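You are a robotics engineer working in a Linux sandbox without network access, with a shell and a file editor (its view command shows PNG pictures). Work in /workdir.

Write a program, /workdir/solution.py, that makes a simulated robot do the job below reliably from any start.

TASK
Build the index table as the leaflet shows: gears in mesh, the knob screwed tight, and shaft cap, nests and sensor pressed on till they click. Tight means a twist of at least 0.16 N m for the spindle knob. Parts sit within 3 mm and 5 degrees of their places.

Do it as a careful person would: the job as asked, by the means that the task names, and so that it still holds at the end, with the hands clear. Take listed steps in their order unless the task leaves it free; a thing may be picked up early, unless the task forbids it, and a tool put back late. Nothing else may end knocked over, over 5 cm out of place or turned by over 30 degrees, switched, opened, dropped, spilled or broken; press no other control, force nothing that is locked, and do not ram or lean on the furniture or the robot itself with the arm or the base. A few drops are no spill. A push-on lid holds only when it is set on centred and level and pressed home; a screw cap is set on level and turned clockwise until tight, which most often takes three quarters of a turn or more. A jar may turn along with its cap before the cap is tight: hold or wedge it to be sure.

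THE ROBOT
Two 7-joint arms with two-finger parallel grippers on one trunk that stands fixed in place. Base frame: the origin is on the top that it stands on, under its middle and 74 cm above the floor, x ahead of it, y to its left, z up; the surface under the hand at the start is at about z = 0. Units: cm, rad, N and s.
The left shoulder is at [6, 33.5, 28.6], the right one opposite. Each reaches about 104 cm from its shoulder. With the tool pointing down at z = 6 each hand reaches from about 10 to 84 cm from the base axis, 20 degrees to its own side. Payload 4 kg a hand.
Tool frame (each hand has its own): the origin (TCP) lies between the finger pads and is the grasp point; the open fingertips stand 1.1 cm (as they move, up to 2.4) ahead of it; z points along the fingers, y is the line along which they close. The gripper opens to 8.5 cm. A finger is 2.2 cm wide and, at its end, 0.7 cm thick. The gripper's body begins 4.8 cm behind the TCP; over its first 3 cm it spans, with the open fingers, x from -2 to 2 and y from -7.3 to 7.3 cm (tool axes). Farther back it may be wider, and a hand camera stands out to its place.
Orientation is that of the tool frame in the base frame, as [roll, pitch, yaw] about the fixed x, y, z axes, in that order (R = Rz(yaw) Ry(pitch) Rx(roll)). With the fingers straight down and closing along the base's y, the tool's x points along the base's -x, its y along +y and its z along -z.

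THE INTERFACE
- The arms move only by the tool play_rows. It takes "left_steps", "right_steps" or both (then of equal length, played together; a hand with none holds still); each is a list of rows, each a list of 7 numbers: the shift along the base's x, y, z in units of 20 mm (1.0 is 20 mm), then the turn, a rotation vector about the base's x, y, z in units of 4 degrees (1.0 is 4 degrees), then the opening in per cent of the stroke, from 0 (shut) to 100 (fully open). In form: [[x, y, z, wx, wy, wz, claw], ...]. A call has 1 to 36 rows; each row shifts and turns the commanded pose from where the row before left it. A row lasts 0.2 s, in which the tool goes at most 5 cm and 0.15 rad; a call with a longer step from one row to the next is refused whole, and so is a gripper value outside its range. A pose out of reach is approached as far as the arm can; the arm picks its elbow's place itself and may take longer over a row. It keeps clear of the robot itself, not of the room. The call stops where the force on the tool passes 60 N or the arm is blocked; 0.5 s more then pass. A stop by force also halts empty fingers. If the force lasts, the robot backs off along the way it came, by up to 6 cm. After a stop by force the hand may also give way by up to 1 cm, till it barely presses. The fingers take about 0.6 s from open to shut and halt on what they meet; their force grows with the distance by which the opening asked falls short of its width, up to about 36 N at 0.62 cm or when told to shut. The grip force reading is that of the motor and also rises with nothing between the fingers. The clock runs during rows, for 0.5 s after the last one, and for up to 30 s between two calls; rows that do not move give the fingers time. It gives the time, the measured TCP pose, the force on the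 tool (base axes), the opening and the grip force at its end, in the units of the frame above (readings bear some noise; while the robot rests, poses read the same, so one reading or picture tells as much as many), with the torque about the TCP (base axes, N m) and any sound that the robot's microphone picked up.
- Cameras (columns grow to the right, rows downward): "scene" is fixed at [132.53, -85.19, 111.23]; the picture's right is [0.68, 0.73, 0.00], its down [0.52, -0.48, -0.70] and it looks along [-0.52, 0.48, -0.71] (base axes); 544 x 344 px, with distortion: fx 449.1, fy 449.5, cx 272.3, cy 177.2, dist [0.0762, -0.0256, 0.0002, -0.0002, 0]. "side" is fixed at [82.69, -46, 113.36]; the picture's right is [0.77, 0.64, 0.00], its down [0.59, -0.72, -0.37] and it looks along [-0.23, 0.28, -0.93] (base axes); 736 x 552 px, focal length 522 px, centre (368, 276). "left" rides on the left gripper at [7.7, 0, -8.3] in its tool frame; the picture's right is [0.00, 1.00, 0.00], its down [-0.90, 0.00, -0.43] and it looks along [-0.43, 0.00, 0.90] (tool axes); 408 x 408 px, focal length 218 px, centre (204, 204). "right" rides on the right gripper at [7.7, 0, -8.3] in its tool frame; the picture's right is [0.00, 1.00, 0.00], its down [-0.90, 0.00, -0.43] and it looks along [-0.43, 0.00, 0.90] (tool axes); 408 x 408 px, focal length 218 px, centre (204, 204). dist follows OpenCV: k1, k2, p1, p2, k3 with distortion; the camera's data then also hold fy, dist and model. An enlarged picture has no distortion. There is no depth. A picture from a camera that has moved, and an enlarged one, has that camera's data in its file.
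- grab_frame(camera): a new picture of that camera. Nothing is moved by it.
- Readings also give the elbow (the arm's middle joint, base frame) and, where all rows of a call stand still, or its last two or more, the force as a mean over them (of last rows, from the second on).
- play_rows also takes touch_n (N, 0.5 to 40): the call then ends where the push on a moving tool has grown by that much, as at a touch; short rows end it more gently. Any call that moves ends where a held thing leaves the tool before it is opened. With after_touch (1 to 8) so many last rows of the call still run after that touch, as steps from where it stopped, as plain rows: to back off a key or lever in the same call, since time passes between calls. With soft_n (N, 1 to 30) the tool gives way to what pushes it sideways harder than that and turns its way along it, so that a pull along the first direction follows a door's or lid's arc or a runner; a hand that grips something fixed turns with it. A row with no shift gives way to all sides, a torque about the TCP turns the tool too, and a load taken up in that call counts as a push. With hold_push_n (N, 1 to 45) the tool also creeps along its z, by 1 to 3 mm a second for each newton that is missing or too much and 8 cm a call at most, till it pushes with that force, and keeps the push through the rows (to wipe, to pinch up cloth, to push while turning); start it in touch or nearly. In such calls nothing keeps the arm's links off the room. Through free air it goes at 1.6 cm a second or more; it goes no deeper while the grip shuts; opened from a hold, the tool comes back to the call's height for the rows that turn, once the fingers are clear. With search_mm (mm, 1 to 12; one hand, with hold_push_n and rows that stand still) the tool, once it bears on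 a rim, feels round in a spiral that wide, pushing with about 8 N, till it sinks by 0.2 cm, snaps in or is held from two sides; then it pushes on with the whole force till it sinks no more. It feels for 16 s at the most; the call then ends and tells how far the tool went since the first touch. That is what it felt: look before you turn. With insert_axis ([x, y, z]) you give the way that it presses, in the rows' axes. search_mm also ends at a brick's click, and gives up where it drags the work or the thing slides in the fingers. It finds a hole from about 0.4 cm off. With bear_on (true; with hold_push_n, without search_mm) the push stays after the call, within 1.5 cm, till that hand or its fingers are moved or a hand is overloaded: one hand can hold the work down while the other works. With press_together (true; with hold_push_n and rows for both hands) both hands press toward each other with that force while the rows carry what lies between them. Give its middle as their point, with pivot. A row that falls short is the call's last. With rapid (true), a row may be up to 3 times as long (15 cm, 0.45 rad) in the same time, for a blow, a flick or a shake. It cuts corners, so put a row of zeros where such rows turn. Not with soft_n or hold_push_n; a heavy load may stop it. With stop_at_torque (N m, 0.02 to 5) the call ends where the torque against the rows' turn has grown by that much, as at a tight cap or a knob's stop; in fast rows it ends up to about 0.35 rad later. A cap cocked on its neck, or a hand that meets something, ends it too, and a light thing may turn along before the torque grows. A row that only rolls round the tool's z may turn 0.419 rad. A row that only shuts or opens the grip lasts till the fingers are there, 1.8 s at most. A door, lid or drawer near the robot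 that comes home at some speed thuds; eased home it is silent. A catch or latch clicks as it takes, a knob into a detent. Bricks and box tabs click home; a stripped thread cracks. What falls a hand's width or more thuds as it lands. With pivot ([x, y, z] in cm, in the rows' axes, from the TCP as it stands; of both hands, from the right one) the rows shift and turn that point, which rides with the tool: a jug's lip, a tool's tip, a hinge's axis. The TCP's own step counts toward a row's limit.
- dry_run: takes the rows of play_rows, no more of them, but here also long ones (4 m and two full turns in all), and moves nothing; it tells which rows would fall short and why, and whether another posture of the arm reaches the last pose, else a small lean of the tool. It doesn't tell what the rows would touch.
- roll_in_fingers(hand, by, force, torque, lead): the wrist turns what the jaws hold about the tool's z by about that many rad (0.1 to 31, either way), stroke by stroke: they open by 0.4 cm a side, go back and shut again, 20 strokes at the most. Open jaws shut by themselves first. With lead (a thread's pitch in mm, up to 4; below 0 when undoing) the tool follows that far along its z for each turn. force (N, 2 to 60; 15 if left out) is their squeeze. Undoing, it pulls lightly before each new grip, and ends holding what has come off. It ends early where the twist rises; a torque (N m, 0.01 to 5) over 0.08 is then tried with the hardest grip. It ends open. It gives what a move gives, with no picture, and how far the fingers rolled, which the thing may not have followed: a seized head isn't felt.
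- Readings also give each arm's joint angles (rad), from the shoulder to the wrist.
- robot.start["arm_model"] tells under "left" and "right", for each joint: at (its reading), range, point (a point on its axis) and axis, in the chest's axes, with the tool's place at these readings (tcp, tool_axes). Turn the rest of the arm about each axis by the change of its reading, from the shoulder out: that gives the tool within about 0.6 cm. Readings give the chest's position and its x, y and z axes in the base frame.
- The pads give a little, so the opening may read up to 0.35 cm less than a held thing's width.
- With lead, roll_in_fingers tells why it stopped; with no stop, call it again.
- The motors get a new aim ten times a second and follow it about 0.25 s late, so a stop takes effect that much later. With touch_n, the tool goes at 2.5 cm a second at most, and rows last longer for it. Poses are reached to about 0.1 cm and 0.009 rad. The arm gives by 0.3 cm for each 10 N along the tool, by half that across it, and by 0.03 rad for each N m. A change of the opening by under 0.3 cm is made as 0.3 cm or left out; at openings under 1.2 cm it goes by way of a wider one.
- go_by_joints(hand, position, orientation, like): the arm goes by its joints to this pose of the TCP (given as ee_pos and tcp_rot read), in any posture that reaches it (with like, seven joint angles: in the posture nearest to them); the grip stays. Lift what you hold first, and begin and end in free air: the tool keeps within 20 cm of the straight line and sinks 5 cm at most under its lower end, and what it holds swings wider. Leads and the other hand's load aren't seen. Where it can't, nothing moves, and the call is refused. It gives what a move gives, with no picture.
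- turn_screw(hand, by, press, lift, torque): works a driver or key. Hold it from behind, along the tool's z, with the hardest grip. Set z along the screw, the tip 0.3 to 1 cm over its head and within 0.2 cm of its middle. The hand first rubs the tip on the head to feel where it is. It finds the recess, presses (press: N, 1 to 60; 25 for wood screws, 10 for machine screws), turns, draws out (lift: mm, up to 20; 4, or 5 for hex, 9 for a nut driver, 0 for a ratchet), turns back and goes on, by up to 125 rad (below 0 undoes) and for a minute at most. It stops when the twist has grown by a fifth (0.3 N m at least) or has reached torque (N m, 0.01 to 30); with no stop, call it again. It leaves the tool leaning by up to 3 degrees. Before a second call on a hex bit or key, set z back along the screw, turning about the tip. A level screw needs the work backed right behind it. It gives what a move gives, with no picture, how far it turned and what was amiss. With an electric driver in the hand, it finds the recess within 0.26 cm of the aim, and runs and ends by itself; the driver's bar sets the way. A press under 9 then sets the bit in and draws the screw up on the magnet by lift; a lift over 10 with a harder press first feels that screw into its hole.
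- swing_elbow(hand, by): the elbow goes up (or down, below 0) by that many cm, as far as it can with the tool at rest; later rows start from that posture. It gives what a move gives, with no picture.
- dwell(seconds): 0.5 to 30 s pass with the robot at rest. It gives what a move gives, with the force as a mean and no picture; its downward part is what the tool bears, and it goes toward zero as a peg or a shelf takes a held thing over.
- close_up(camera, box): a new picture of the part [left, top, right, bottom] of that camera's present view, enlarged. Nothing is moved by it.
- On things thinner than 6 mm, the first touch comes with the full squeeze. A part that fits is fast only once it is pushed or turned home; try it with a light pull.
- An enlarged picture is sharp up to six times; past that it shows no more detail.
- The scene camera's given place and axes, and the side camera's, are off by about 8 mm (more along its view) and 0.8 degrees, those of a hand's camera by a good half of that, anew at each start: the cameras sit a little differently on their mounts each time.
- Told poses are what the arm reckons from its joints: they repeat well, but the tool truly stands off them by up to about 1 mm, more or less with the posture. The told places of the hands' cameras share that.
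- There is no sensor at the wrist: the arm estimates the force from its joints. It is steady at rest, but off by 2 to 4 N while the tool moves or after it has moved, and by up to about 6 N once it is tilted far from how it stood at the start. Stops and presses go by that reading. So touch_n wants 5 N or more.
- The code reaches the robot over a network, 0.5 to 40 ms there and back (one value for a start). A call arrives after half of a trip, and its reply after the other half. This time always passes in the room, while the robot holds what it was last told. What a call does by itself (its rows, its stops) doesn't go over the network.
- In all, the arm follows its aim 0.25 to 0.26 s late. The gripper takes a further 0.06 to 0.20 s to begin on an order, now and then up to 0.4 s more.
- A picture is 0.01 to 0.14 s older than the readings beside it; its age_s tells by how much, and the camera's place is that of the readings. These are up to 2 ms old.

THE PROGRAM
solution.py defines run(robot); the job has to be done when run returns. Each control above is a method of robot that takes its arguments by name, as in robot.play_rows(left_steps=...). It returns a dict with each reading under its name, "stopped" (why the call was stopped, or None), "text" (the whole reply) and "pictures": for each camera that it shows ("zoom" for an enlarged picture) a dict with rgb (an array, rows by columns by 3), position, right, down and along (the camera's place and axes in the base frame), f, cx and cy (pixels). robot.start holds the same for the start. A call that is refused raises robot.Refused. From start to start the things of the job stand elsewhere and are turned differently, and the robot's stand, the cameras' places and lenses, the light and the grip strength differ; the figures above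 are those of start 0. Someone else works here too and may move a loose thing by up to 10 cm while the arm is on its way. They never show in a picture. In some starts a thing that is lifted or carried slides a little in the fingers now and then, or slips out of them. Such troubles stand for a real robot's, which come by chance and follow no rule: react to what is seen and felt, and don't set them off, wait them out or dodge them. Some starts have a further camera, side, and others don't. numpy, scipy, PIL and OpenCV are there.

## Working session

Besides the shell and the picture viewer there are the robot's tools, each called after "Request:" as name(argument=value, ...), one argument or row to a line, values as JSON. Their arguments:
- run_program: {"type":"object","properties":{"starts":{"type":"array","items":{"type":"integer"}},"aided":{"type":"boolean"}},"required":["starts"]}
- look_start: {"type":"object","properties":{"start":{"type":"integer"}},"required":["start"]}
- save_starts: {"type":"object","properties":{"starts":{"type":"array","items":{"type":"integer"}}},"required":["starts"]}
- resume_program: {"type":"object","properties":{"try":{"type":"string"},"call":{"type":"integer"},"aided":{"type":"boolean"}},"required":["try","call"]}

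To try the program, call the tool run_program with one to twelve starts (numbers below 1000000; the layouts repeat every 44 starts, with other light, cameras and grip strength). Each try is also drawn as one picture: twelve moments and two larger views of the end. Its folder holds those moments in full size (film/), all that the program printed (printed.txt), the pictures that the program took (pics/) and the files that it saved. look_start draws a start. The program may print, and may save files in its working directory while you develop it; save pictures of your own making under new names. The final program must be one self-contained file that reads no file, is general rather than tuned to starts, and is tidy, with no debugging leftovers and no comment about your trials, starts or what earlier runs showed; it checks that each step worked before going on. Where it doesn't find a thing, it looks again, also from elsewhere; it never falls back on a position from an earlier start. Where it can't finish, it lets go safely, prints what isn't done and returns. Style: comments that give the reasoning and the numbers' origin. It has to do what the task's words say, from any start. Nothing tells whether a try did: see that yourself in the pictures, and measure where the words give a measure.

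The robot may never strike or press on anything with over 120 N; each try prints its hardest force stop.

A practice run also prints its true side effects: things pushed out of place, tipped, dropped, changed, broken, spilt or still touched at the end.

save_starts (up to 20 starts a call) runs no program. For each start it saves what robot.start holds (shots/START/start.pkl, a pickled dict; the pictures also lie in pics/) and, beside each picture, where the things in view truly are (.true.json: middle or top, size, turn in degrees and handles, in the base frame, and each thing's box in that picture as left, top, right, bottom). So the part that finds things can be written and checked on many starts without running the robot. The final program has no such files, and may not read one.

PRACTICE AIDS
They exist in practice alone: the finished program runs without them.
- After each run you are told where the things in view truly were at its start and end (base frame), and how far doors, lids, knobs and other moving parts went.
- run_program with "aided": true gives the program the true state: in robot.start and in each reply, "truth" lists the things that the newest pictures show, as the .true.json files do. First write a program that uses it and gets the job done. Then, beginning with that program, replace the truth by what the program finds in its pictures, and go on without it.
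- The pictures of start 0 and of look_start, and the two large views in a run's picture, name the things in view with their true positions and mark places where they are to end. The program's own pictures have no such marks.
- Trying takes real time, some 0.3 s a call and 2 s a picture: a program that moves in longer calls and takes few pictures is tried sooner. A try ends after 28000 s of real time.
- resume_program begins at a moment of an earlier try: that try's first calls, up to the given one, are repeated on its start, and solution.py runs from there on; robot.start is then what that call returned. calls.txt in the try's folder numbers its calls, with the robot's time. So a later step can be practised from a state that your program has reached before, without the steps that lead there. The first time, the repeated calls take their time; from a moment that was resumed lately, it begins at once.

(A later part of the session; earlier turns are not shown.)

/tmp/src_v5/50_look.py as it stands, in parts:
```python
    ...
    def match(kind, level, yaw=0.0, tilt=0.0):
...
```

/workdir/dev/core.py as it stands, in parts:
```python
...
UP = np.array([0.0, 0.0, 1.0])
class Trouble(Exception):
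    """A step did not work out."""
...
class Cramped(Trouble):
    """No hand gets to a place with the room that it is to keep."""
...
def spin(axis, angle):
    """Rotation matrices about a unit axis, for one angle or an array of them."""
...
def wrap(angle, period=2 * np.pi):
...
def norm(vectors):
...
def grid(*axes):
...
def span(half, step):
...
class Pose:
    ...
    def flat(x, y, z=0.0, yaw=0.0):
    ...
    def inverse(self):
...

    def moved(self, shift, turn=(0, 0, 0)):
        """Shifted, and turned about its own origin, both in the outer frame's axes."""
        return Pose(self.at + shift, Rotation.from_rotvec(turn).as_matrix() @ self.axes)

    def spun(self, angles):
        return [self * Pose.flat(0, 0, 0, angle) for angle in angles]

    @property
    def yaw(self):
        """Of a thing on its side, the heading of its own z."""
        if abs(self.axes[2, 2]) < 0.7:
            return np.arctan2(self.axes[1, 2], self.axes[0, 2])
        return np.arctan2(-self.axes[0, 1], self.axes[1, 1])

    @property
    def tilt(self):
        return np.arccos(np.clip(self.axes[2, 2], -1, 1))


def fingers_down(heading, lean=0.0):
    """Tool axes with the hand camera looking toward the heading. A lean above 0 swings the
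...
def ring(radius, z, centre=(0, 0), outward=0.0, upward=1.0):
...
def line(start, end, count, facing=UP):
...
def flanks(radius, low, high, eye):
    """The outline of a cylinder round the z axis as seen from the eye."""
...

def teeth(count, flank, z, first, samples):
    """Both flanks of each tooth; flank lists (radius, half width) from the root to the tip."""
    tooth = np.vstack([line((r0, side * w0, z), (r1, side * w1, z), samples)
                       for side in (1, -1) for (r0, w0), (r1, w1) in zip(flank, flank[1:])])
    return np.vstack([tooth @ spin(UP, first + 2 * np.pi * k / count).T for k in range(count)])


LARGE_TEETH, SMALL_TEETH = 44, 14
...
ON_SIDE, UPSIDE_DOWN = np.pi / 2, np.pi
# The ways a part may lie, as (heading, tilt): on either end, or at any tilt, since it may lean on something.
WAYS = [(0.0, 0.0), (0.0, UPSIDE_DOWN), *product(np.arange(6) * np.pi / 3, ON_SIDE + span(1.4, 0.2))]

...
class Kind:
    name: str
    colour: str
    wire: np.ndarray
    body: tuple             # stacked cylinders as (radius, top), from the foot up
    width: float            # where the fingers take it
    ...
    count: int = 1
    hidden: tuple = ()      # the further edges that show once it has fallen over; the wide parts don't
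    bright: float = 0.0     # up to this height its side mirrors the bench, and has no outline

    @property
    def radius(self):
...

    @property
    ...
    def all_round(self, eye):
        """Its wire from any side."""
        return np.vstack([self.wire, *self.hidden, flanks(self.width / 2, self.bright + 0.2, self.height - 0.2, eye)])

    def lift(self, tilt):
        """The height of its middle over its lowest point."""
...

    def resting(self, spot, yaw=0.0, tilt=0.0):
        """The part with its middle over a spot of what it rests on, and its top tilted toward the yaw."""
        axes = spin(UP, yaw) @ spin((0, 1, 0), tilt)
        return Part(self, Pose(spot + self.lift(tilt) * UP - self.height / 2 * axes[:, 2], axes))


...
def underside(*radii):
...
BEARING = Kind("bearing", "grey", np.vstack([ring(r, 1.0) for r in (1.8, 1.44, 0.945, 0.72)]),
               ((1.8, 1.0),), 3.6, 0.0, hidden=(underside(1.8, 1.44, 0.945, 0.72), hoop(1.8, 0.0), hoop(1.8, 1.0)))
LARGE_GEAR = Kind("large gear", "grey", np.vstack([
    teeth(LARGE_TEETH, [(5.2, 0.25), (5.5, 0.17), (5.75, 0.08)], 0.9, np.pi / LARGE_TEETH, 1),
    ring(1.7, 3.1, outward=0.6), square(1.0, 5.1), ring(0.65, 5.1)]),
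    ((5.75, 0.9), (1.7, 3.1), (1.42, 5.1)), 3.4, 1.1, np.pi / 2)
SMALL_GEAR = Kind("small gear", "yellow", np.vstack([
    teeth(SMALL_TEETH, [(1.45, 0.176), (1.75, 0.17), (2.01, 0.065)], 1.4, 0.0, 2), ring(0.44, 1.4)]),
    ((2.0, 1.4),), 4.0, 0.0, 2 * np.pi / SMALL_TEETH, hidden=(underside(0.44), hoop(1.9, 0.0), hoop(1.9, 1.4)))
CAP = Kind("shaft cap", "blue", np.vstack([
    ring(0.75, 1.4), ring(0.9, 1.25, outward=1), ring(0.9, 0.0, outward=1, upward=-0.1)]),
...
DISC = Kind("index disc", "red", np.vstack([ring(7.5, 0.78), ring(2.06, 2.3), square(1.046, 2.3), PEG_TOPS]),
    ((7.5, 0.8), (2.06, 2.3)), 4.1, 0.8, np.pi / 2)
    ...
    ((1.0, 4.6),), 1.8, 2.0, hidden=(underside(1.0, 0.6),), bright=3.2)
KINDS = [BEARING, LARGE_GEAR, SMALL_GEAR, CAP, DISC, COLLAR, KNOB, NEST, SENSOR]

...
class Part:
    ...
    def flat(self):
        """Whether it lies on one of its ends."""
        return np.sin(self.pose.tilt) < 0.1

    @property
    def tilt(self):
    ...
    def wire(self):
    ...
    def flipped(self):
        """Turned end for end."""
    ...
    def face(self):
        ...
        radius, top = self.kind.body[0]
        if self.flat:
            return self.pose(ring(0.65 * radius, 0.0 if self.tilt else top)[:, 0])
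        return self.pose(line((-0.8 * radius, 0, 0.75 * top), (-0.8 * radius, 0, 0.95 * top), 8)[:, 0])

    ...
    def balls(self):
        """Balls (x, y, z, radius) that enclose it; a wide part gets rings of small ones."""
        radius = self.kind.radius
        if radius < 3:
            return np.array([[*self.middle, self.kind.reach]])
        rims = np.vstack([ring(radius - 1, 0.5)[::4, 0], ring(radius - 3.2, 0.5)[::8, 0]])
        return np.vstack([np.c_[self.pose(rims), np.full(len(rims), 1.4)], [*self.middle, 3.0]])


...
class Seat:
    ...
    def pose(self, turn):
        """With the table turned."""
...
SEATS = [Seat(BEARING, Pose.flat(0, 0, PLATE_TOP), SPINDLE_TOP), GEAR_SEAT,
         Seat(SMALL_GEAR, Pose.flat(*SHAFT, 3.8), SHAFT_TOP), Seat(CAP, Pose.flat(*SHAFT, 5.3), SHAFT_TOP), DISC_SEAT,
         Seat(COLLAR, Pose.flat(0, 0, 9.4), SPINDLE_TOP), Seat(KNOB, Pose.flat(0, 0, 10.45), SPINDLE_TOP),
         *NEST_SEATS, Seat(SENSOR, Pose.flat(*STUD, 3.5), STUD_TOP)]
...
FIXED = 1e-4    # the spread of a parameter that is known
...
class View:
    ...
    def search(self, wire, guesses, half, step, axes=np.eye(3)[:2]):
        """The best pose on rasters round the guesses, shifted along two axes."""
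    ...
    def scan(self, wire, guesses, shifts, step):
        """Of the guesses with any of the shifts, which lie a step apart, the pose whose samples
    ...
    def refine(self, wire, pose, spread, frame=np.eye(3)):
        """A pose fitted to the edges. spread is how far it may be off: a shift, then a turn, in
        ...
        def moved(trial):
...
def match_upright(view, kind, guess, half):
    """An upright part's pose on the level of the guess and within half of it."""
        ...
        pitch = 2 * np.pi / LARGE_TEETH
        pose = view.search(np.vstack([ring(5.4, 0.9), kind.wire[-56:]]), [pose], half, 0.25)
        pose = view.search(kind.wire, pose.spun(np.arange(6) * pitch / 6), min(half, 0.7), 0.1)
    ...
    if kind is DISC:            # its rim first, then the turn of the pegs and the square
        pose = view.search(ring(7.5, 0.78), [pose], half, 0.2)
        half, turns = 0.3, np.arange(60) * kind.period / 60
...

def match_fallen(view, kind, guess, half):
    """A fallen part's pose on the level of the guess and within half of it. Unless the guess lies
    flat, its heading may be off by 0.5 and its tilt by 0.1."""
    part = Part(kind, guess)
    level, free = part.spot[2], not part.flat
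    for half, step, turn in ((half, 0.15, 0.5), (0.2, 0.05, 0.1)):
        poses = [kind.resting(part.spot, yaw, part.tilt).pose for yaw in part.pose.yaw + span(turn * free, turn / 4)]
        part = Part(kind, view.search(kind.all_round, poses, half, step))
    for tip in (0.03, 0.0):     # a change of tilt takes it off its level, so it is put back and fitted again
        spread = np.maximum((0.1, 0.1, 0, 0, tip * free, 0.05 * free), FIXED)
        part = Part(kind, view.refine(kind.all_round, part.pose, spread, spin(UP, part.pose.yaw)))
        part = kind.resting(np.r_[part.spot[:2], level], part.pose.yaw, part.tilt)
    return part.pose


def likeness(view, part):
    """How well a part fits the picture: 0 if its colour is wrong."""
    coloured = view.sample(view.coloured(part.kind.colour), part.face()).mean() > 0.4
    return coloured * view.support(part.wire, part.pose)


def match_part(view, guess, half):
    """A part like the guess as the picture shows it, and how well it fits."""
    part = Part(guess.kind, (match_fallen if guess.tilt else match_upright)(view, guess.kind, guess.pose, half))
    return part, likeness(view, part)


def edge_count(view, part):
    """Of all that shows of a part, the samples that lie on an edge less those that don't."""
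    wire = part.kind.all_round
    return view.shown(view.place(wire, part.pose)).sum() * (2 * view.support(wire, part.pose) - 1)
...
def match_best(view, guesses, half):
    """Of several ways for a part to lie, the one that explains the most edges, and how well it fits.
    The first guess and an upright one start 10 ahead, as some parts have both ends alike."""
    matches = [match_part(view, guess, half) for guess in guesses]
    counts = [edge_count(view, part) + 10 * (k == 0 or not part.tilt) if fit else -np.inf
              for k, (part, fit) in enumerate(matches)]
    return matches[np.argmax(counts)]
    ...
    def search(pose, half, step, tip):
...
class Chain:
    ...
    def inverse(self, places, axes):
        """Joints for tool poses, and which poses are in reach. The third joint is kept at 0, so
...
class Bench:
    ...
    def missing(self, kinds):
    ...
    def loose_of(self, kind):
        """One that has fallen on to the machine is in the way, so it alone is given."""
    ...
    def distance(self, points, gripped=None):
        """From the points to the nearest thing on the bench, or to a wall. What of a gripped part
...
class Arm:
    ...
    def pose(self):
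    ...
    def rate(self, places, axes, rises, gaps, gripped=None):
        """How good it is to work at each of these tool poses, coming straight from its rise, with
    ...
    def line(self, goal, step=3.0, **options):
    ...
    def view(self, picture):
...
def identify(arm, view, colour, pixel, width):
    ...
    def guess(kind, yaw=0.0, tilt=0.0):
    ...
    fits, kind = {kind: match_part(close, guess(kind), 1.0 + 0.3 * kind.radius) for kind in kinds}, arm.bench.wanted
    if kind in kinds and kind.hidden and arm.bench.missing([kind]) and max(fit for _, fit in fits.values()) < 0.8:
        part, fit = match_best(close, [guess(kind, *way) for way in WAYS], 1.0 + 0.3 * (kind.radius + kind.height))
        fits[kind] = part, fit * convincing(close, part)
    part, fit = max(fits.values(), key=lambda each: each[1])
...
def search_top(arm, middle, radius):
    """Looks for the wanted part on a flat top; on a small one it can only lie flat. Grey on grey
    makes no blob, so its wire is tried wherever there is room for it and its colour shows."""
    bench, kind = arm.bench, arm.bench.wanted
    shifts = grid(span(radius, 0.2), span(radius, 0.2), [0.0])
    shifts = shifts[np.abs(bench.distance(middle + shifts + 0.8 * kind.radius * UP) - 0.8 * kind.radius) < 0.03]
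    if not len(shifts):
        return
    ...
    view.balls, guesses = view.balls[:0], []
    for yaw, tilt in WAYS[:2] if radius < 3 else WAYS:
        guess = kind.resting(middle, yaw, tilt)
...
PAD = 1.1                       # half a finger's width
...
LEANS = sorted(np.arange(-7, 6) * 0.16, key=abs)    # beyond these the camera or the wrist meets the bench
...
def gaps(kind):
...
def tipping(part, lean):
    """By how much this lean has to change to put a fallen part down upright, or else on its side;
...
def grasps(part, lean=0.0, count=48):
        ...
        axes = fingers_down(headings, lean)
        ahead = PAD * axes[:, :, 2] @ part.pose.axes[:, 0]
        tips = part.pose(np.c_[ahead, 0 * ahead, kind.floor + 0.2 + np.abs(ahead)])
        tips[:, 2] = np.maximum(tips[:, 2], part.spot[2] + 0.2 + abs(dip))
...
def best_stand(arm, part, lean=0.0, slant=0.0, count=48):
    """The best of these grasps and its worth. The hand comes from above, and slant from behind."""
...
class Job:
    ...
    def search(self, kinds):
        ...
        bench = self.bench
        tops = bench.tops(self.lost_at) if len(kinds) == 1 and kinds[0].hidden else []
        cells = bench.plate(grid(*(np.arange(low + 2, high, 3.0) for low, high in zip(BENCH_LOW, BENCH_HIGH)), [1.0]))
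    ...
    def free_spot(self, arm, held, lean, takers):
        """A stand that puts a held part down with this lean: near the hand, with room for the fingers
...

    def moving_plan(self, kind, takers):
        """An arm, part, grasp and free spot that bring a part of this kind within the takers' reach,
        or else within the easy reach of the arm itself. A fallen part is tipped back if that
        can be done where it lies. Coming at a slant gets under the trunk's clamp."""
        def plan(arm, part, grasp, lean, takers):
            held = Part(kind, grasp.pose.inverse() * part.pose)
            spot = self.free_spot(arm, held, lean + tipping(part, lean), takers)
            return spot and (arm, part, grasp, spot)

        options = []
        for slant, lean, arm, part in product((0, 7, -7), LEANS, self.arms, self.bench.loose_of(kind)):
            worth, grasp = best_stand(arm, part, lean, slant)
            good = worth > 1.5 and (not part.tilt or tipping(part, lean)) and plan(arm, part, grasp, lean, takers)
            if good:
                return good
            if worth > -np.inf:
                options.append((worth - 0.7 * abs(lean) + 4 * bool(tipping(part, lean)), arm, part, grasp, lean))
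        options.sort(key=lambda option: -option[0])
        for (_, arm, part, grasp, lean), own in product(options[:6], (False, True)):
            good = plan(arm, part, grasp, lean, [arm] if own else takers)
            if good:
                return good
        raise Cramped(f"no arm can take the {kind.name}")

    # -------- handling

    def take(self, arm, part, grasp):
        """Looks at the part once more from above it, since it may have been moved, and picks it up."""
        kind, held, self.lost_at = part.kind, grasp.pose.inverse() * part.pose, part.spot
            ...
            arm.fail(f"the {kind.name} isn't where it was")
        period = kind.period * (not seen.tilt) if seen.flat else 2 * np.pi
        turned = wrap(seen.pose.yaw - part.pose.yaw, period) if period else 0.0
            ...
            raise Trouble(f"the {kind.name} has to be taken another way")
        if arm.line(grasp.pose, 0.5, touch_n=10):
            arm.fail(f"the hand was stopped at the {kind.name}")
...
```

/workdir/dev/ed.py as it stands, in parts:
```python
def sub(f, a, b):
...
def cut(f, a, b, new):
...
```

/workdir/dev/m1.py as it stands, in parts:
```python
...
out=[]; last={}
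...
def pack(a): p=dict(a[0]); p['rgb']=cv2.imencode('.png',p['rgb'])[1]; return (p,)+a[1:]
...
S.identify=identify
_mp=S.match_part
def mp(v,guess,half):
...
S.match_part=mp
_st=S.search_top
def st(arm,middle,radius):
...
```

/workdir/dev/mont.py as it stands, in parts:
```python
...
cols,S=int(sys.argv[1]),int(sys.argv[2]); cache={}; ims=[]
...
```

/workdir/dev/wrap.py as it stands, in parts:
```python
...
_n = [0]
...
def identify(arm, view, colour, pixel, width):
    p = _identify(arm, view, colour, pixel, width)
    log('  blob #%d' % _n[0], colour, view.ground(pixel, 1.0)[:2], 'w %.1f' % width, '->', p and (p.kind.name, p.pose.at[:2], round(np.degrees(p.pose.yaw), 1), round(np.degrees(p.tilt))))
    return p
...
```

View /workdir/dev/a.png

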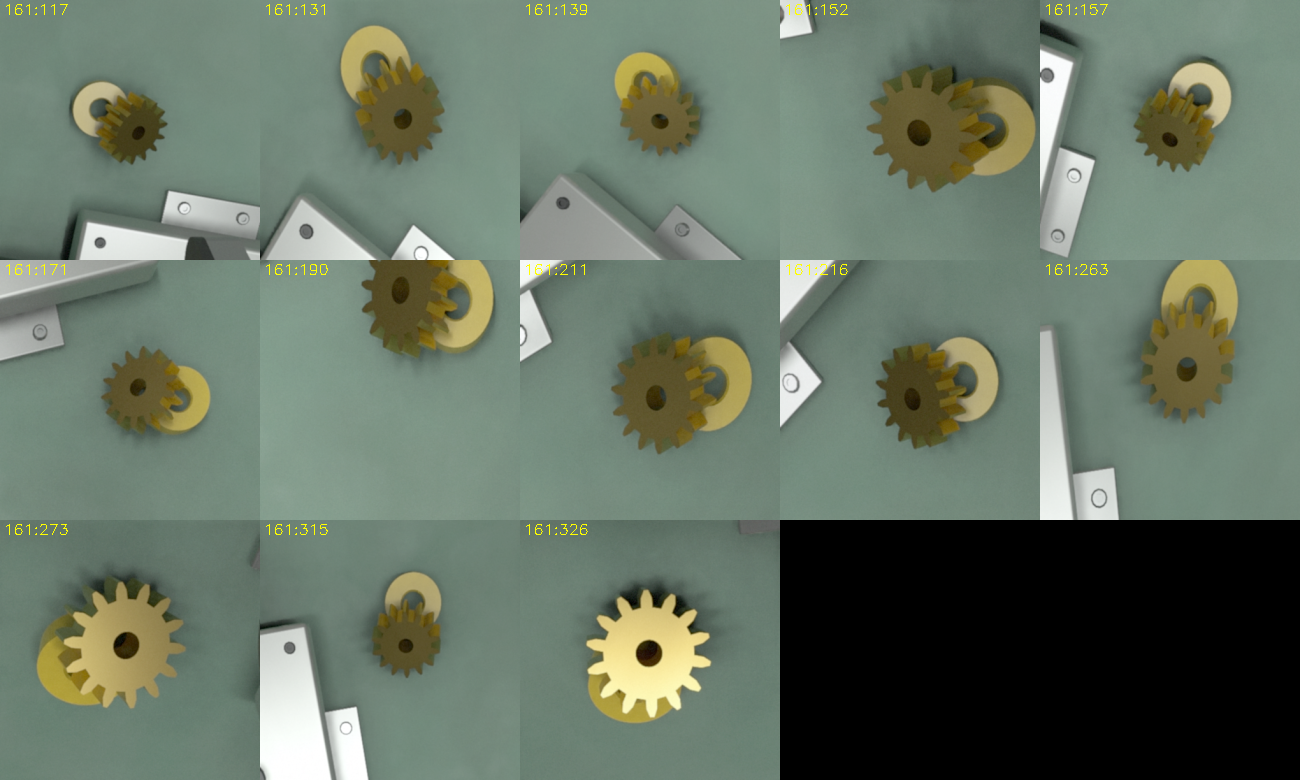

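```bash
cd /workdir; rm -rf /tmp/src_v6; cp -r src /tmp/src_v6; cat dev/ed.py; grep -n "\.yaw" src/*.py | grep -v "plate.yaw"; cat dev/m5.py | head -30; cat dev/m8.py; cat dev/m9.py; cd dev; export OMP_NUM_THREADS=1; python mont.py 5 260 023_start159:{203,215,222,230} 023_start153:{109,119,140,148} 023_start162:{150,152}; grep -n "blob" ../runs/023_start159/dev.txt | tail -22;  grep -n "blob" ../runs/023_start163/dev.txt | tail -12; grep -n "blob" ../runs/023_start164/dev.txt | tail -32
```

```text
def sub(f, a, b):
    f='/workdir/src/'+f if '/' not in f else f
    s=open(f).read()
    if s.count(a)!=1: print('!!! NOT APPLIED', f, s.count(a), a[:90]); return
    open(f,'w').write(s.replace(a,b))
def cut(f, a, b, new):
    f='/workdir/src/'+f if '/' not in f else f
    s=open(f).read(); i=s.index(a); j=s.index(b,i+1) if b else len(s); open(f,'w').write(s[:i]+new+s[j:])
src/10_head.py:320:        return self.kind.resting(self.spot, self.pose.yaw + np.pi, UPSIDE_DOWN - self.tilt)
src/10_head.py:324:        return self.kind.resting(self.spot * (1, 1, 0), self.pose.yaw, ON_SIDE * round(self.tilt / ON_SIDE))
src/20_vision.py:227:        poses = [kind.resting(part.spot, yaw, part.tilt).pose for yaw in part.pose.yaw + span(turn * free, turn / 4)]
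src/20_vision.py:231:        part = Part(kind, view.refine(kind.all_round, part.pose, spread, spin(UP, part.pose.yaw)))
src/20_vision.py:232:        part = kind.resting(np.r_[part.spot[:2], level], part.pose.yaw, part.tilt)
src/20_vision.py:279:    guesses = [part.kind.resting(part.spot, part.pose.yaw, part.tilt + over)
src/60_job.py:35:        axes = fingers_down(part.pose.yaw + 2 * np.pi * np.arange(count) / count, lean)
src/60_job.py:39:        headings = part.pose.yaw + np.pi * (lean > 0) + np.array([0] if tipping(part, lean) else [0, np.pi])
src/60_job.py:259:        turned = wrap(seen.pose.yaw - part.pose.yaw, period) if period else 0.0
src/60_job.py:261:        part.pose = kind.resting(seen.spot, part.pose.yaw + turned, seen.tilt).pose
from m2 import *
import glob,collections
def looks():
    for f in sorted(glob.glob('ids/*.pkl')):
        for r in pickle.load(open(f,'rb')):
            if r['what']=='look':
                yield r['run'][4:].replace('start',''),r['n'],lambda r=r:mk(r['close']),C.Part(K[r['guess'][0]],C.Pose(*r['guess'][1:])),r['fit']
    for f in sorted(glob.glob('id_014*.pkl')):
        for r in pickle.load(open(f,'rb')):
            if r['what']=='look': yield 'u'+r['run'][9:],r['n'],lambda r=r:C.View(*r['args']),C.Part(K[r['res'][0]],C.Pose(*r['res'][1:])),r['fit']
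def ev(v,p):
    w=p.kind.all_round; return (2*v.support(w,p.pose)-1)*v.shown(v.place(w,p.pose)).sum()
if __name__=='__main__':
  st=collections.defaultdict(list); ims=[]
  for run,n,view,g,old in looks():
    if not g.kind.hidden: continue
    v=view(); a,fa=C.match_part(v,g,0.8); b,fb=C.match_part(v,g.flipped(),0.8); d=ev(v,a)-ev(v,b)
    if g.tilt:
        print(run,n,g.kind.name,'t%d'%np.degrees(g.tilt),'old %.2f new %.2f flip %.2f'%(old,fa,fb),'ev %.0f %.0f'%(ev(v,a),ev(v,b)),'tilt %.0f'%np.degrees(a.tilt),a.spot-g.spot)
        p=a if d>0 else b; ims.append(draw(v,p,'%s:%d %.2f d%.0f t%.0f'%(run,n,max(fa,fb),d,np.degrees(p.tilt)),230))
    else: st[g.kind.name].append((d,fa,fb))
  for k,x in st.items(): x=np.array(x); print(k,len(x),'d',np.percentile(x[:,0],[0,5,50,100]),'fit',np.percentile(x[:,1],[0,5,50]),'flip',np.percentile(x[:,2],[50,95,100]))
  sheet(ims[:49],7)
from m5 import *
st=collections.defaultdict(list)
for run,n,view,g,old in looks():
    v=view(); p=C.match_again(v,g)
    if g.tilt: print(run,n,g.kind.name,'t%d'%np.degrees(g.tilt),'old %.2f'%old, p and ('%.2f tilt %.0f dyaw %.2f'%(C.likeness(v,p),np.degrees(p.tilt),C.wrap(p.pose.yaw-g.pose.yaw)),p.spot-g.spot))
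    else: st[g.kind.name].append((old,v.support(p.wire,p.pose) if p else 0))
for k,x in st.items(): x=np.array(x); print(k,len(x),np.percentile(x[:,0],[0,5,25,50]),np.percentile(x[:,1],[0,5,25,50]),((x[:,0]>.55)&(x[:,1]==0)).sum(),((x[:,0]<=.55)&(x[:,1]>0)).sum())
from m5 import *
import time
class Done(Exception): pass
class A:
    def zoom(s,*a):
        if s.views: s.v=mk(s.views.pop(0)); return s.v
        raise Done
k,n=int(sys.argv[1]),int(sys.argv[2]); out=[]; i=0
_mb=C.match_best; last=[]
def mb(*a): r=_mb(*a); last.append((a[0],*r)); return r
C.match_best=mb
for run in sys.argv[3:]:
  rs=[r for r in pickle.load(open('ids/%s.pkl'%run,'rb')) if r['what']=='top']
  for r in rs[:15]:
    i+=1
    if i%n!=k: continue
    b=C.Bench(C.Pose(*r['plate']),C.Pose(*r['leaflet'])); b.loose=[C.Part(K[x[0]],C.Pose(*x[1:])) for x in r['loose']]; b.filled=[C.SEATS[j] for j in r['filled']]; b.turn=r['turn']; b.wanted=K[r['wanted']]
    a=A(); a.bench=b; a.views=list(r['zooms']); del last[:]; t=time.time(); m=len(b.loose)
    try: C.search_top(a,r['middle'],r['radius'])
    except Done: pass
    txt=' | '.join('%.2f c%.0f t%.0f %s conv %d'%(fit,C.edge_count(v,p),np.degrees(p.tilt),b.plate.inverse()(p.middle),C.convincing(v,p)) for v,p,fit in last)
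    print(run[9:],r['n'],r['wanted'],'z%.1f'%r['middle'][2],'old',len(r['res']),'new',len(b.loose)-m,txt,'%.0fs'%(time.time()-t),flush=True)
    if last: v,p,fit=last[0]; out.append((fit,draw(v,p,'%s:%d %.2f t%.0f'%(run[9:],r['n'],fit,np.degrees(p.tilt)),320)))
pickle.dump(out,open('/tmp/m9_%d.pkl'%k,'wb'))
76:  blob #246 red [38.96 -4.21] w 16.3 -> None
77:  blob #247 grey [  9.79 -30.19] w 1.9 -> None
78:  blob #247 grey [ 10.43 -32.46] w 1.2 -> None
79:  blob #250 red [40.46 -2.81] w 15.1 -> None
80:  blob #257 grey [81.42 30.12] w 1.6 -> None
81:  blob #260 grey [51.75 39.1 ] w 2.1 -> None
82:  blob #261 grey [42.5 39.1] w 2.0 -> None
83:  blob #262 grey [48.41 39.  ] w 1.5 -> None
91:  blob #274 red [40.05 -3.29] w 15.3 -> None
92:  blob #277 red [39.16 -3.04] w 16.3 -> None
93:  blob #280 red [39.33 -3.81] w 16.6 -> None
94:  blob #283 red [37.97 -6.81] w 10.6 -> None
95:  blob #286 red [37.52 -5.41] w 9.1 -> None
96:  blob #287 grey [ 11.06 -32.67] w 2.0 -> None
97:  blob #290 red [39.34 -3.73] w 18.8 -> None
98:  blob #290 grey [ 0.36 32.64] w 1.1 -> None
99:  blob #298 red [39.78 -2.88] w 14.1 -> None
100:  blob #298 red [ 41.63 -10.19] w 1.6 -> None
101:  blob #304 red [37.09 -1.23] w 15.1 -> None
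102:  blob #305 grey [ 1.84 31.02] w 2.2 -> None
103:  blob #311 red [41.36 -3.04] w 16.5 -> None
104:  blob #314 red [40.1 -2.1] w 17.0 -> None
85:  blob #231 grey [ 2.37 30.31] w 2.8 -> None
86:  blob #234 red [32.7  35.66] w 15.9 -> None
87:  blob #237 red [32.92 35.72] w 16.1 -> None
88:  blob #238 grey [ 7.16 29.3 ] w 3.7 -> None
89:  blob #241 red [35.86 34.32] w 9.2 -> None
90:  blob #241 red [26.09 36.19] w 4.8 -> None
91:  blob #244 red [38.29 33.88] w 6.9 -> None
92:  blob #245 grey [ 8.5  29.19] w 2.1 -> None
93:  blob #248 red [31.99 34.78] w 15.2 -> None
94:  blob #250 red [27.44 37.65] w 6.5 -> None
95:  blob #250 red [38.95 32.43] w 4.0 -> None
96:  blob #251 grey [ 8.47 29.4 ] w 2.0 -> None
41:  blob #106 grey [ 4.8  28.35] w 1.2 -> None
42:  blob #109 grey [30.31  5.55] w 10.9 -> None
43:  blob #112 grey [33.43  5.02] w 7.1 -> None
44:  blob #115 grey [28.24  3.45] w 10.8 -> None
45:  blob #118 grey [29.98  4.07] w 9.8 -> None
46:  blob #119 grey [49.3 44.5] w 1.5 -> None
47:  blob #122 grey [24.17  7.91] w 1.7 -> None
48:  blob #127 grey [30.49  4.8 ] w 12.1 -> None
56:  blob #139 grey [30.36  5.41] w 12.1 -> None
57:  blob #142 grey [30.44  5.48] w 11.5 -> None
58:  blob #143 grey [ 6.37 28.74] w 3.8 -> None
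59:  blob #144 grey [ 9.01 29.76] w 1.5 -> None
60:  blob #147 grey [34.07  4.6 ] w 3.5 -> None
61:  blob #147 grey [ 49.38 -16.24] w 1.0 -> None
62:  blob #150 grey [30.37  5.8 ] w 11.1 -> None
63:  blob #151 grey [66.56 62.63] w 1.9 -> None
64:  blob #151 grey [62.97 57.21] w 0.9 -> None
65:  blob #154 grey [29.23  5.17] w 10.2 -> None
66:  blob #157 grey [31.55  3.72] w 8.4 -> None
67:  blob #164 grey [30.5   6.02] w 11.6 -> None
68:  blob #165 grey [ 8.56 29.22] w 2.3 -> None
69:  blob #165 grey [ 5.93 28.53] w 1.4 -> None
70:  blob #168 grey [30.71  5.31] w 11.7 -> None
71:  blob #169 grey [ 7.69 28.91] w 3.1 -> None
72:  blob #169 grey [24.91  7.61] w 1.1 -> None
73:  blob #172 grey [29.82  5.34] w 11.1 -> None
74:  blob #173 grey [ 5.03 28.59] w 3.1 -> None
75:  blob #174 grey [ 1.57 30.88] w 2.3 -> None
76:  blob #177 grey [30.55  5.8 ] w 11.4 -> None
77:  blob #177 grey [ 8.05 28.86] w 1.2 -> None
78:  blob #180 grey [30.25  6.  ] w 11.0 -> None
79:  blob #183 grey [30.44  5.26] w 10.9 -> NoneTraceback (most recent call last):
  File "/workdir/dev/mont.py", line 9, in <module>
    while not cache[run][i][2]["pictures"]: i+=1
              ~~~~~~~~~~^^^
IndexError: list index out of range
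```

```bash
cd /workdir; PYTHONPATH=dev python - <<'E'
from ed import *
cut('dev/m1.py','_mp=S.match_part','_st=S.search_top','''_ma=S.match_again
def ma(v,guess):
    r=_ma(v,guess)
    out.append(dict(what='look',run=run,n=S._n[0],close=pack(v.args),guess=(guess.kind.name,guess.pose.at.copy(),guess.pose.axes.copy()),fit=S.likeness(v,r) if r else 0,res=r and (guess.kind.name,r.pose.at.copy(),r.pose.axes.copy())))
    return r
S.match_again=ma
''')
E
cd dev; export OMP_NUM_THREADS=1; (for r in 161 153 164; do python m1.py 023_start$r; done > /tmp/m1a.txt 2>&1 &) ; (for r in 159 163 162 158 155; do python m1.py 023_start$r; done > /tmp/m1b.txt 2>&1 &); python mont.py 5 300 023_start159:{246,274,280,311} 023_start153:{109,119,140} 023_start162:{150,152} 023_start163:{234,248} 023_start164:{109,127,139,168}
```

```text
(no output)
```

View /workdir/dev/a.png

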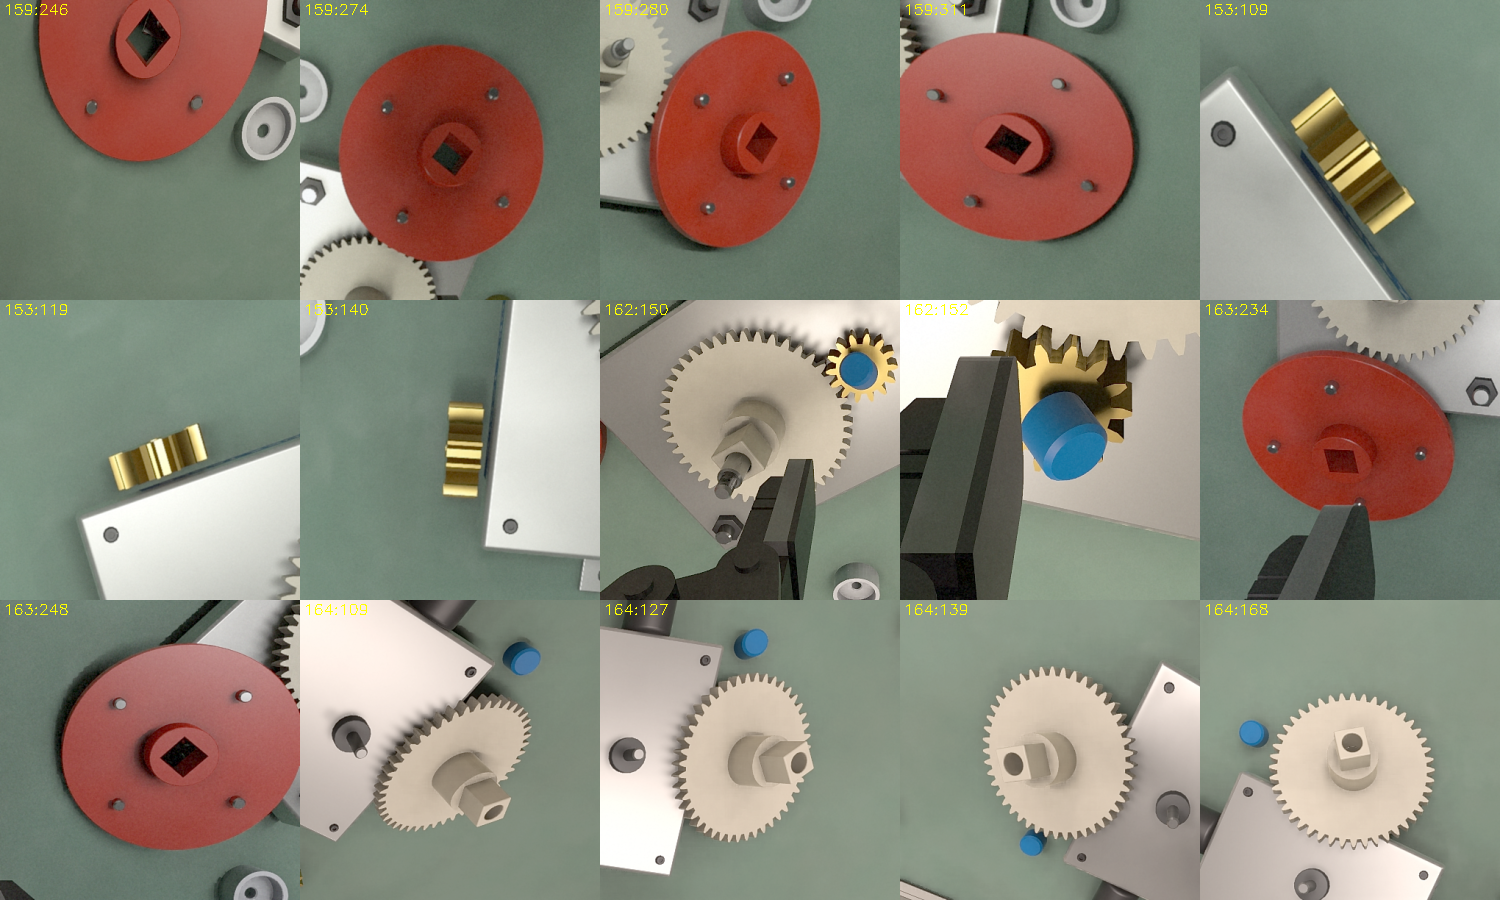

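```bash
cd /workdir; PYTHONPATH=dev python - <<'E'
from ed import *
H,V,L,J='10_head.py','20_vision.py','50_look.py','60_job.py'
sub(H,'''        """Of a thing on its side, the heading of its own z."""
        if abs(self.axes[2, 2]) < 0.7:
            return np.arctan2(self.axes[1, 2], self.axes[0, 2])
''','')
sub(H,'''def teeth(count, flank, z, first, samples):
    """Both flanks of each tooth; flank lists (radius, half width) from the root to the tip."""
    tooth = np.vstack([line((r0, side * w0, z), (r1, side * w1, z), samples)
''','''def teeth(count, flank, z, first, samples, facing=UP):
    """Both flanks of each tooth; flank lists (radius, half width) from the root to the tip."""
    tooth = np.vstack([line((r0, side * w0, z), (r1, side * w1, z), samples, facing)
''')
sub(H,'''# The ways a part may lie, as (heading, tilt): on either end, or at any tilt, since it may lean on something.
''','''# The ways a small part may lie, as (heading, tilt): on either end, or at any tilt, as it may lean on something.
''')
sub(H,'''    hidden: tuple = ()      # the further edges that show once it has fallen over; the wide parts don't
''','''    hidden: tuple = ()      # the further edges that show once it has fallen over
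''')
sub(H,'''    @property
    def reach(self):
''','''    @property
    def wide(self):
        """A wide part doesn't fall over, but it may come to lean."""
        return self.radius > 3

    @property
    def reach(self):
''')
sub(H,'''        """Its wire from any side."""
        return np.vstack([self.wire, *self.hidden, flanks(self.width / 2, self.bright + 0.2, self.height - 0.2, eye)])
''','''        """Its wire from any side."""
        sides = [] if self.wide else [flanks(self.width / 2, self.bright + 0.2, self.height - 0.2, eye)]
        return np.vstack([self.wire, *self.hidden, *sides])
''')
sub(H,'''    def resting(self, spot, yaw=0.0, tilt=0.0):
        """The part with its middle over a spot of what it rests on, and its top tilted toward the yaw."""
        axes = spin(UP, yaw) @ spin((0, 1, 0), tilt)
''','''    def resting(self, spot, yaw=0.0, tilt=0.0, roll=0.0):
        """The part with its middle over a spot of what it rests on, its top tilted toward the yaw,
        and rolled about its own axis."""
        axes = spin(UP, yaw) @ spin((0, 1, 0), tilt) @ spin(UP, roll)
''')
cut(H,'SMALL_GEAR = Kind(','CAP = Kind(','''SMALL_TOOTH = [(1.45, 0.176), (1.75, 0.17), (2.01, 0.065)]
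SMALL_GEAR = Kind("small gear", "yellow", np.vstack([teeth(SMALL_TEETH, SMALL_TOOTH, 1.4, 0.0, 2), ring(0.44, 1.4)]),
                  ((2.0, 1.4),), 4.0, 0.0, 2 * np.pi / SMALL_TEETH,
                  hidden=(underside(0.44), teeth(SMALL_TEETH, SMALL_TOOTH, 0.0, 0.0, 2, -UP),
                          *(teeth(SMALL_TEETH, SMALL_TOOTH[1:], z, 0.0, 2, (1, 0, 0)) for z in (0.0, 1.4))))
''')
sub(H,'''        """Whether it lies on one of its ends."""
        return np.sin(self.pose.tilt) < 0.1

''','''        """Whether it lies on one of its ends, with its rim off level by less than 0.2."""
        return np.sin(self.pose.tilt) * max(self.kind.radius, 2) < 0.2

    @property
    def yaw(self):
        return self.pose.yaw if self.flat else np.arctan2(self.pose.axes[1, 2], self.pose.axes[0, 2])

''')
sub(H,'''    @property
    def spot(self):
''','''    @property
    def roll(self):
        return 0.0 if self.flat else np.arctan2(self.pose.axes[2, 1], -self.pose.axes[2, 0])

    @property
    def frame(self):
        """Its pose without the roll: y is level."""
        return self.pose * Pose.flat(0, 0, 0, -self.roll)

    @property
    def spot(self):
''')
sub(H,'self.kind.resting(self.spot, self.pose.yaw + np.pi,','self.kind.resting(self.spot, self.yaw + np.pi,')
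sub(H,'self.kind.resting(self.spot * (1, 1, 0), self.pose.yaw, ON_SIDE * round(self.tilt / ON_SIDE))','self.kind.resting(self.spot * (1, 1, 0), self.yaw, ON_SIDE * round(self.tilt / ON_SIDE), self.roll)')
sub(H,'''        if self.flat:
            return self.pose(ring(0.65 * radius, 0.0 if self.tilt else top)[:, 0])
        return self.pose(line(''','''        if np.sin(self.tilt) < 0.6:
            return self.pose(ring(0.65 * radius, top * (self.tilt < ON_SIDE))[:, 0])
        return self.frame(line(''')
sub(H,'''        radius = self.kind.radius
        if radius < 3:
            return np.array([[*self.middle, self.kind.reach]])
        rims = np.vstack([ring(radius - 1, 0.5)[::4, 0], ring(radius - 3.2, 0.5)[::8, 0]])
''','''        if not self.kind.wide:
            return np.array([[*self.middle, self.kind.reach]])
        rims = np.vstack([ring(self.kind.radius - 1, 0.5)[::4, 0], ring(self.kind.radius - 3.2, 0.5)[::8, 0]])
''')
sub(H,'''KINDS = [BEARING,''','''# What of the wide parts looks the same at any turn; blurred, the teeth make a ring.
RIMS = {LARGE_GEAR: np.vstack([ring(5.4, 0.9), ring(1.7, 3.1, outward=0.6), ring(0.65, 5.1)]),
        DISC: np.vstack([ring(7.5, 0.78), ring(2.06, 2.3)])}
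KINDS = [BEARING,''')
sub(V,'view.search(np.vstack([ring(5.4, 0.9), kind.wire[-56:]]), [pose], half, 0.25)','view.search(RIMS[kind], [pose], half, 0.25)')
sub(V,'view.search(ring(7.5, 0.78), [pose], half, 0.2)','view.search(RIMS[kind], [pose], half, 0.2)')
cut(V,'def match_fallen(','def likeness(','''def match_fallen(view, kind, guess, half):
    """A small fallen part's pose on the level of the guess and within half of it. Unless the guess
    lies flat, its heading may be off by 0.5 and its tilt by 0.1."""
    part = Part(kind, guess)
    level, free = part.spot[2], not part.flat
    rolls = np.arange(3) * kind.period / 3 if kind.period else [0.0]
    for half, step, turn in ((half, 0.15, 0.5), (0.2, 0.05, 0.1)):
        turns = product(part.yaw + span(turn * free, turn / 4), [part.tilt], part.roll + np.array(rolls))
        poses = [kind.resting(part.spot, *angles).pose for angles in turns]
        part = Part(kind, view.search(kind.all_round, poses, half, step))
    for tip in (0.03, 0.0):     # a change of tilt takes it off its level, so it is put back and fitted again
        spread = np.maximum((0.1, 0.1, 0, 0.05 * bool(kind.period) * free, tip * free, 0.05 * (free or bool(kind.period))), FIXED)
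        part = Part(kind, view.refine(kind.all_round, part.pose, spread, spin(UP, part.yaw)))
        part = kind.resting(np.r_[part.spot[:2], level], part.yaw, part.tilt, part.roll)
    return part.pose


def match_leaning(view, kind, guess, half):
    """The pose of a wide part that leans or lies on something, within half of the guess as the
    camera sees it. Its rims tell its tilt and, by their size, its distance; then its turn is found."""
    pose = Pose(guess.at)
    sight = (pose.at - view.pose.at) / norm(pose.at - view.pose.at)
    for half, step, tip in ((half, 0.35, 0.45), (0.45, 0.15, 0.12), (0.2, 0.1, 0.04)):
        poses = [pose.moved(0 * UP, turn) for turn in grid(span(tip, tip / 3), span(tip, tip / 3), [0.0])]
        shifts = grid(span(half, step), span(half, step), span(8 * step, 4 * step))
        pose = view.scan(RIMS[kind], poses, shifts @ np.vstack([view.pose.axes.T[:2], sight]), step)
    return view.refine(kind.wire, match_upright(view, kind, pose, 0.25), (0.3, 0.3, 0.5, 0.05, 0.05, 0.05))


''')
sub(V,'''    part = Part(guess.kind, (match_fallen if guess.tilt else match_upright)(view, guess.kind, guess.pose, half))
''','''    match = match_upright if not guess.tilt else match_leaning if guess.kind.wide else match_fallen
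    part = Part(guess.kind, match(view, guess.kind, guess.pose, half))
''')
sub(V,'''    The first guess and an upright one start 10 ahead, as some parts have both ends alike."""
    matches = [match_part(view, guess, half) for guess in guesses]
    counts = [edge_count(view, part) + 10 * (k == 0 or not part.tilt) if fit else -np.inf
''','''    The first guess and those with the top up start 10 ahead, as some parts have both ends alike."""
    matches = [match_part(view, guess, half) for guess in guesses]
    counts = [edge_count(view, part) + 10 * (k == 0) + 10 * (part.tilt < 1) if fit else -np.inf
''')
sub(V,'''    guesses = [part.kind.resting(part.spot, part.pose.yaw, part.tilt + over)
               for over in ((0,) if part.flat else (0, 0.2, -0.2))]
    seen, fit = match_best(view, guesses + [guess.flipped() for guess in guesses], 0.8)
''','''    guesses = [part]
    if not part.kind.wide:
        guesses += [part.kind.resting(part.spot, part.yaw, part.tilt + over) for over in (0.2, -0.2) if not part.flat]
        guesses += [guess.flipped() for guess in guesses]
    seen, fit = match_best(view, guesses, 0.8)
''')
sub(L,'''    if kind in kinds and kind.hidden and arm.bench.missing([kind]) and max(fit for _, fit in fits.values()) < 0.8:
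        part, fit = match_best(close, [guess(kind, *way) for way in WAYS], 1.0 + 0.3 * (kind.radius + kind.height))
''','''    if kind in kinds and arm.bench.missing([kind]) and max(fit for _, fit in fits.values()) < 0.8:
        ways = [(0.0, 0.0), (0.0, 0.2)] if kind.wide else WAYS
        part, fit = match_best(close, [guess(kind, *way) for way in ways], 1.0 + 0.3 * (kind.radius + kind.height))
''')
sub(L,'''    """Looks for the wanted part on a flat top; on a small one it can only lie flat. Grey on grey
    makes no blob, so its wire is tried wherever there is room for it and its colour shows."""
    bench, kind = arm.bench, arm.bench.wanted
    shifts = grid(span(radius, 0.2), span(radius, 0.2), [0.0])
    shifts = shifts[np.abs(bench.distance(middle + shifts + 0.8 * kind.radius * UP) - 0.8 * kind.radius) < 0.03]
''','''    """Looks for the wanted part on a flat top; on one not twice as wide it can only lie flat. Grey on
    grey makes no blob, so its wire is tried wherever its colour shows and there is room for it.
    Its own post leaves it room, as it may be caught on that."""
    bench, kind = arm.bench, arm.bench.wanted
    at_home = Part(kind, bench.plate * next(seat.home for seat in SEATS if seat.kind is kind))
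    shifts, ball = grid(span(radius, 0.2), span(radius, 0.2), [0.0]), 0.8 * kind.radius
    shifts = shifts[np.abs(bench.distance(middle + shifts + ball * UP, at_home) - ball) < 0.03]
''')
sub(L,'WAYS[:2] if radius < 3 else WAYS:','WAYS if radius > 2 * kind.radius else WAYS[:2]:')
sub(J,'fingers_down(part.pose.yaw + 2 * np.pi','fingers_down(part.yaw + 2 * np.pi')
sub(J,'headings = part.pose.yaw + np.pi','headings = part.yaw + np.pi')
sub(J,'''        ahead = PAD * axes[:, :, 2] @ part.pose.axes[:, 0]
        tips = part.pose(np.c_''','''        ahead = PAD * axes[:, :, 2] @ part.frame.axes[:, 0]
        tips = part.frame(np.c_''')
sub(J,'if len(kinds) == 1 and kinds[0].hidden else []','if len(kinds) == 1 and not kinds[0].wide else []')
cut(J,'''        period = kind.period * (not seen.tilt)''','''        if arm.line(grasp.pose, 0.5, touch_n=10):''','''        # The hand follows only such a turn about the part's own axis as makes a difference to its seat.
        spun = (part.pose.inverse() * seen.pose).yaw
        pose = seen.pose * Pose.flat(0, 0, 0, (wrap(spun, kind.period) if kind.period and not seen.tilt else 0) - spun)
        changed = Rotation.from_matrix(part.pose.axes.T @ pose.axes).magnitude() > 0.12
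        part.pose, grasp.pose = pose, pose * held.inverse()
        if changed or arm.rate(grasp.pose.at, grasp.pose.axes, grasp.rise, gaps(kind), part)[0] == -np.inf:
            raise Trouble(f"the {kind.name} has to be taken another way")
''')
cut(J,'''    def moving_plan(self''','''    # -------- handling''','''    def moving_plan(self, kind, takers):
        """An arm, part, grasp and free spot that bring a part of this kind within the takers' reach,
        or else within the easy reach of the arm itself. A fallen part is tipped back if that can be
        done where it lies; if its top is against something, it is first taken as if by that end,
        with the pads standing out over its foot. Coming at a slant gets under the trunk's clamp."""
        def plan(arm, part, grasp, lean, takers):
            spot = self.free_spot(arm, Part(kind, grasp.pose.inverse() * part.pose), lean, takers)
            return spot and (arm, part, grasp, spot)

        parts = self.bench.loose_of(kind)
        holds = [(part, part) for part in parts] + [(part, part.flipped()) for part in parts if np.sin(part.tilt) > 0.6]
        options = []
        for slant, lean, arm, (part, as_if) in product((0, 7, -7), LEANS, self.arms, holds):
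            worth, grasp = best_stand(arm, as_if, lean, slant)
            tip = tipping(part, lean) if as_if is part else 0.0
            good = worth > 1.5 and (tip or not part.tilt) and plan(arm, part, grasp, lean + tip, takers)
            if good:
                return good
            if worth > -np.inf:
                options.append((worth - 0.7 * abs(lean) + 4 * bool(tip), arm, part, grasp, lean + tip))
        options.sort(key=lambda option: -option[0])
        for (_, arm, part, grasp, lean), own in product(options[:6], (False, True)):
            good = plan(arm, part, grasp, lean, [arm] if own else takers)
            if good:
                return good
        raise Cramped(f"no arm can take the {kind.name}")

''')
E
sed -i 's/round(np.degrees(p.pose.yaw), 1)/round(np.degrees(p.yaw))/' dev/wrap.py; dev/build.sh dev/wrap.py; python dev/undef.py dev/core.py | tail -4; cat /tmp/m1a.txt /tmp/m1b.txt
```

```text
unused local balls in find_bench
unused globals ['run']
unused methods []
long [623]
Not done: fitting the index disc, fitting the collar, fitting the spindle knob, fitting the nest, fitting the nest, fitting the nest, fitting the nest, fitting the position sensor.
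real 58 cpu 57 rss 253
023_start159 53
Not done: fitting the index disc, fitting the collar, fitting the spindle knob, fitting the nest, fitting the nest, fitting the nest, fitting the nest, fitting the position sensor.
real 54 cpu 53 rss 249
023_start163 49
```

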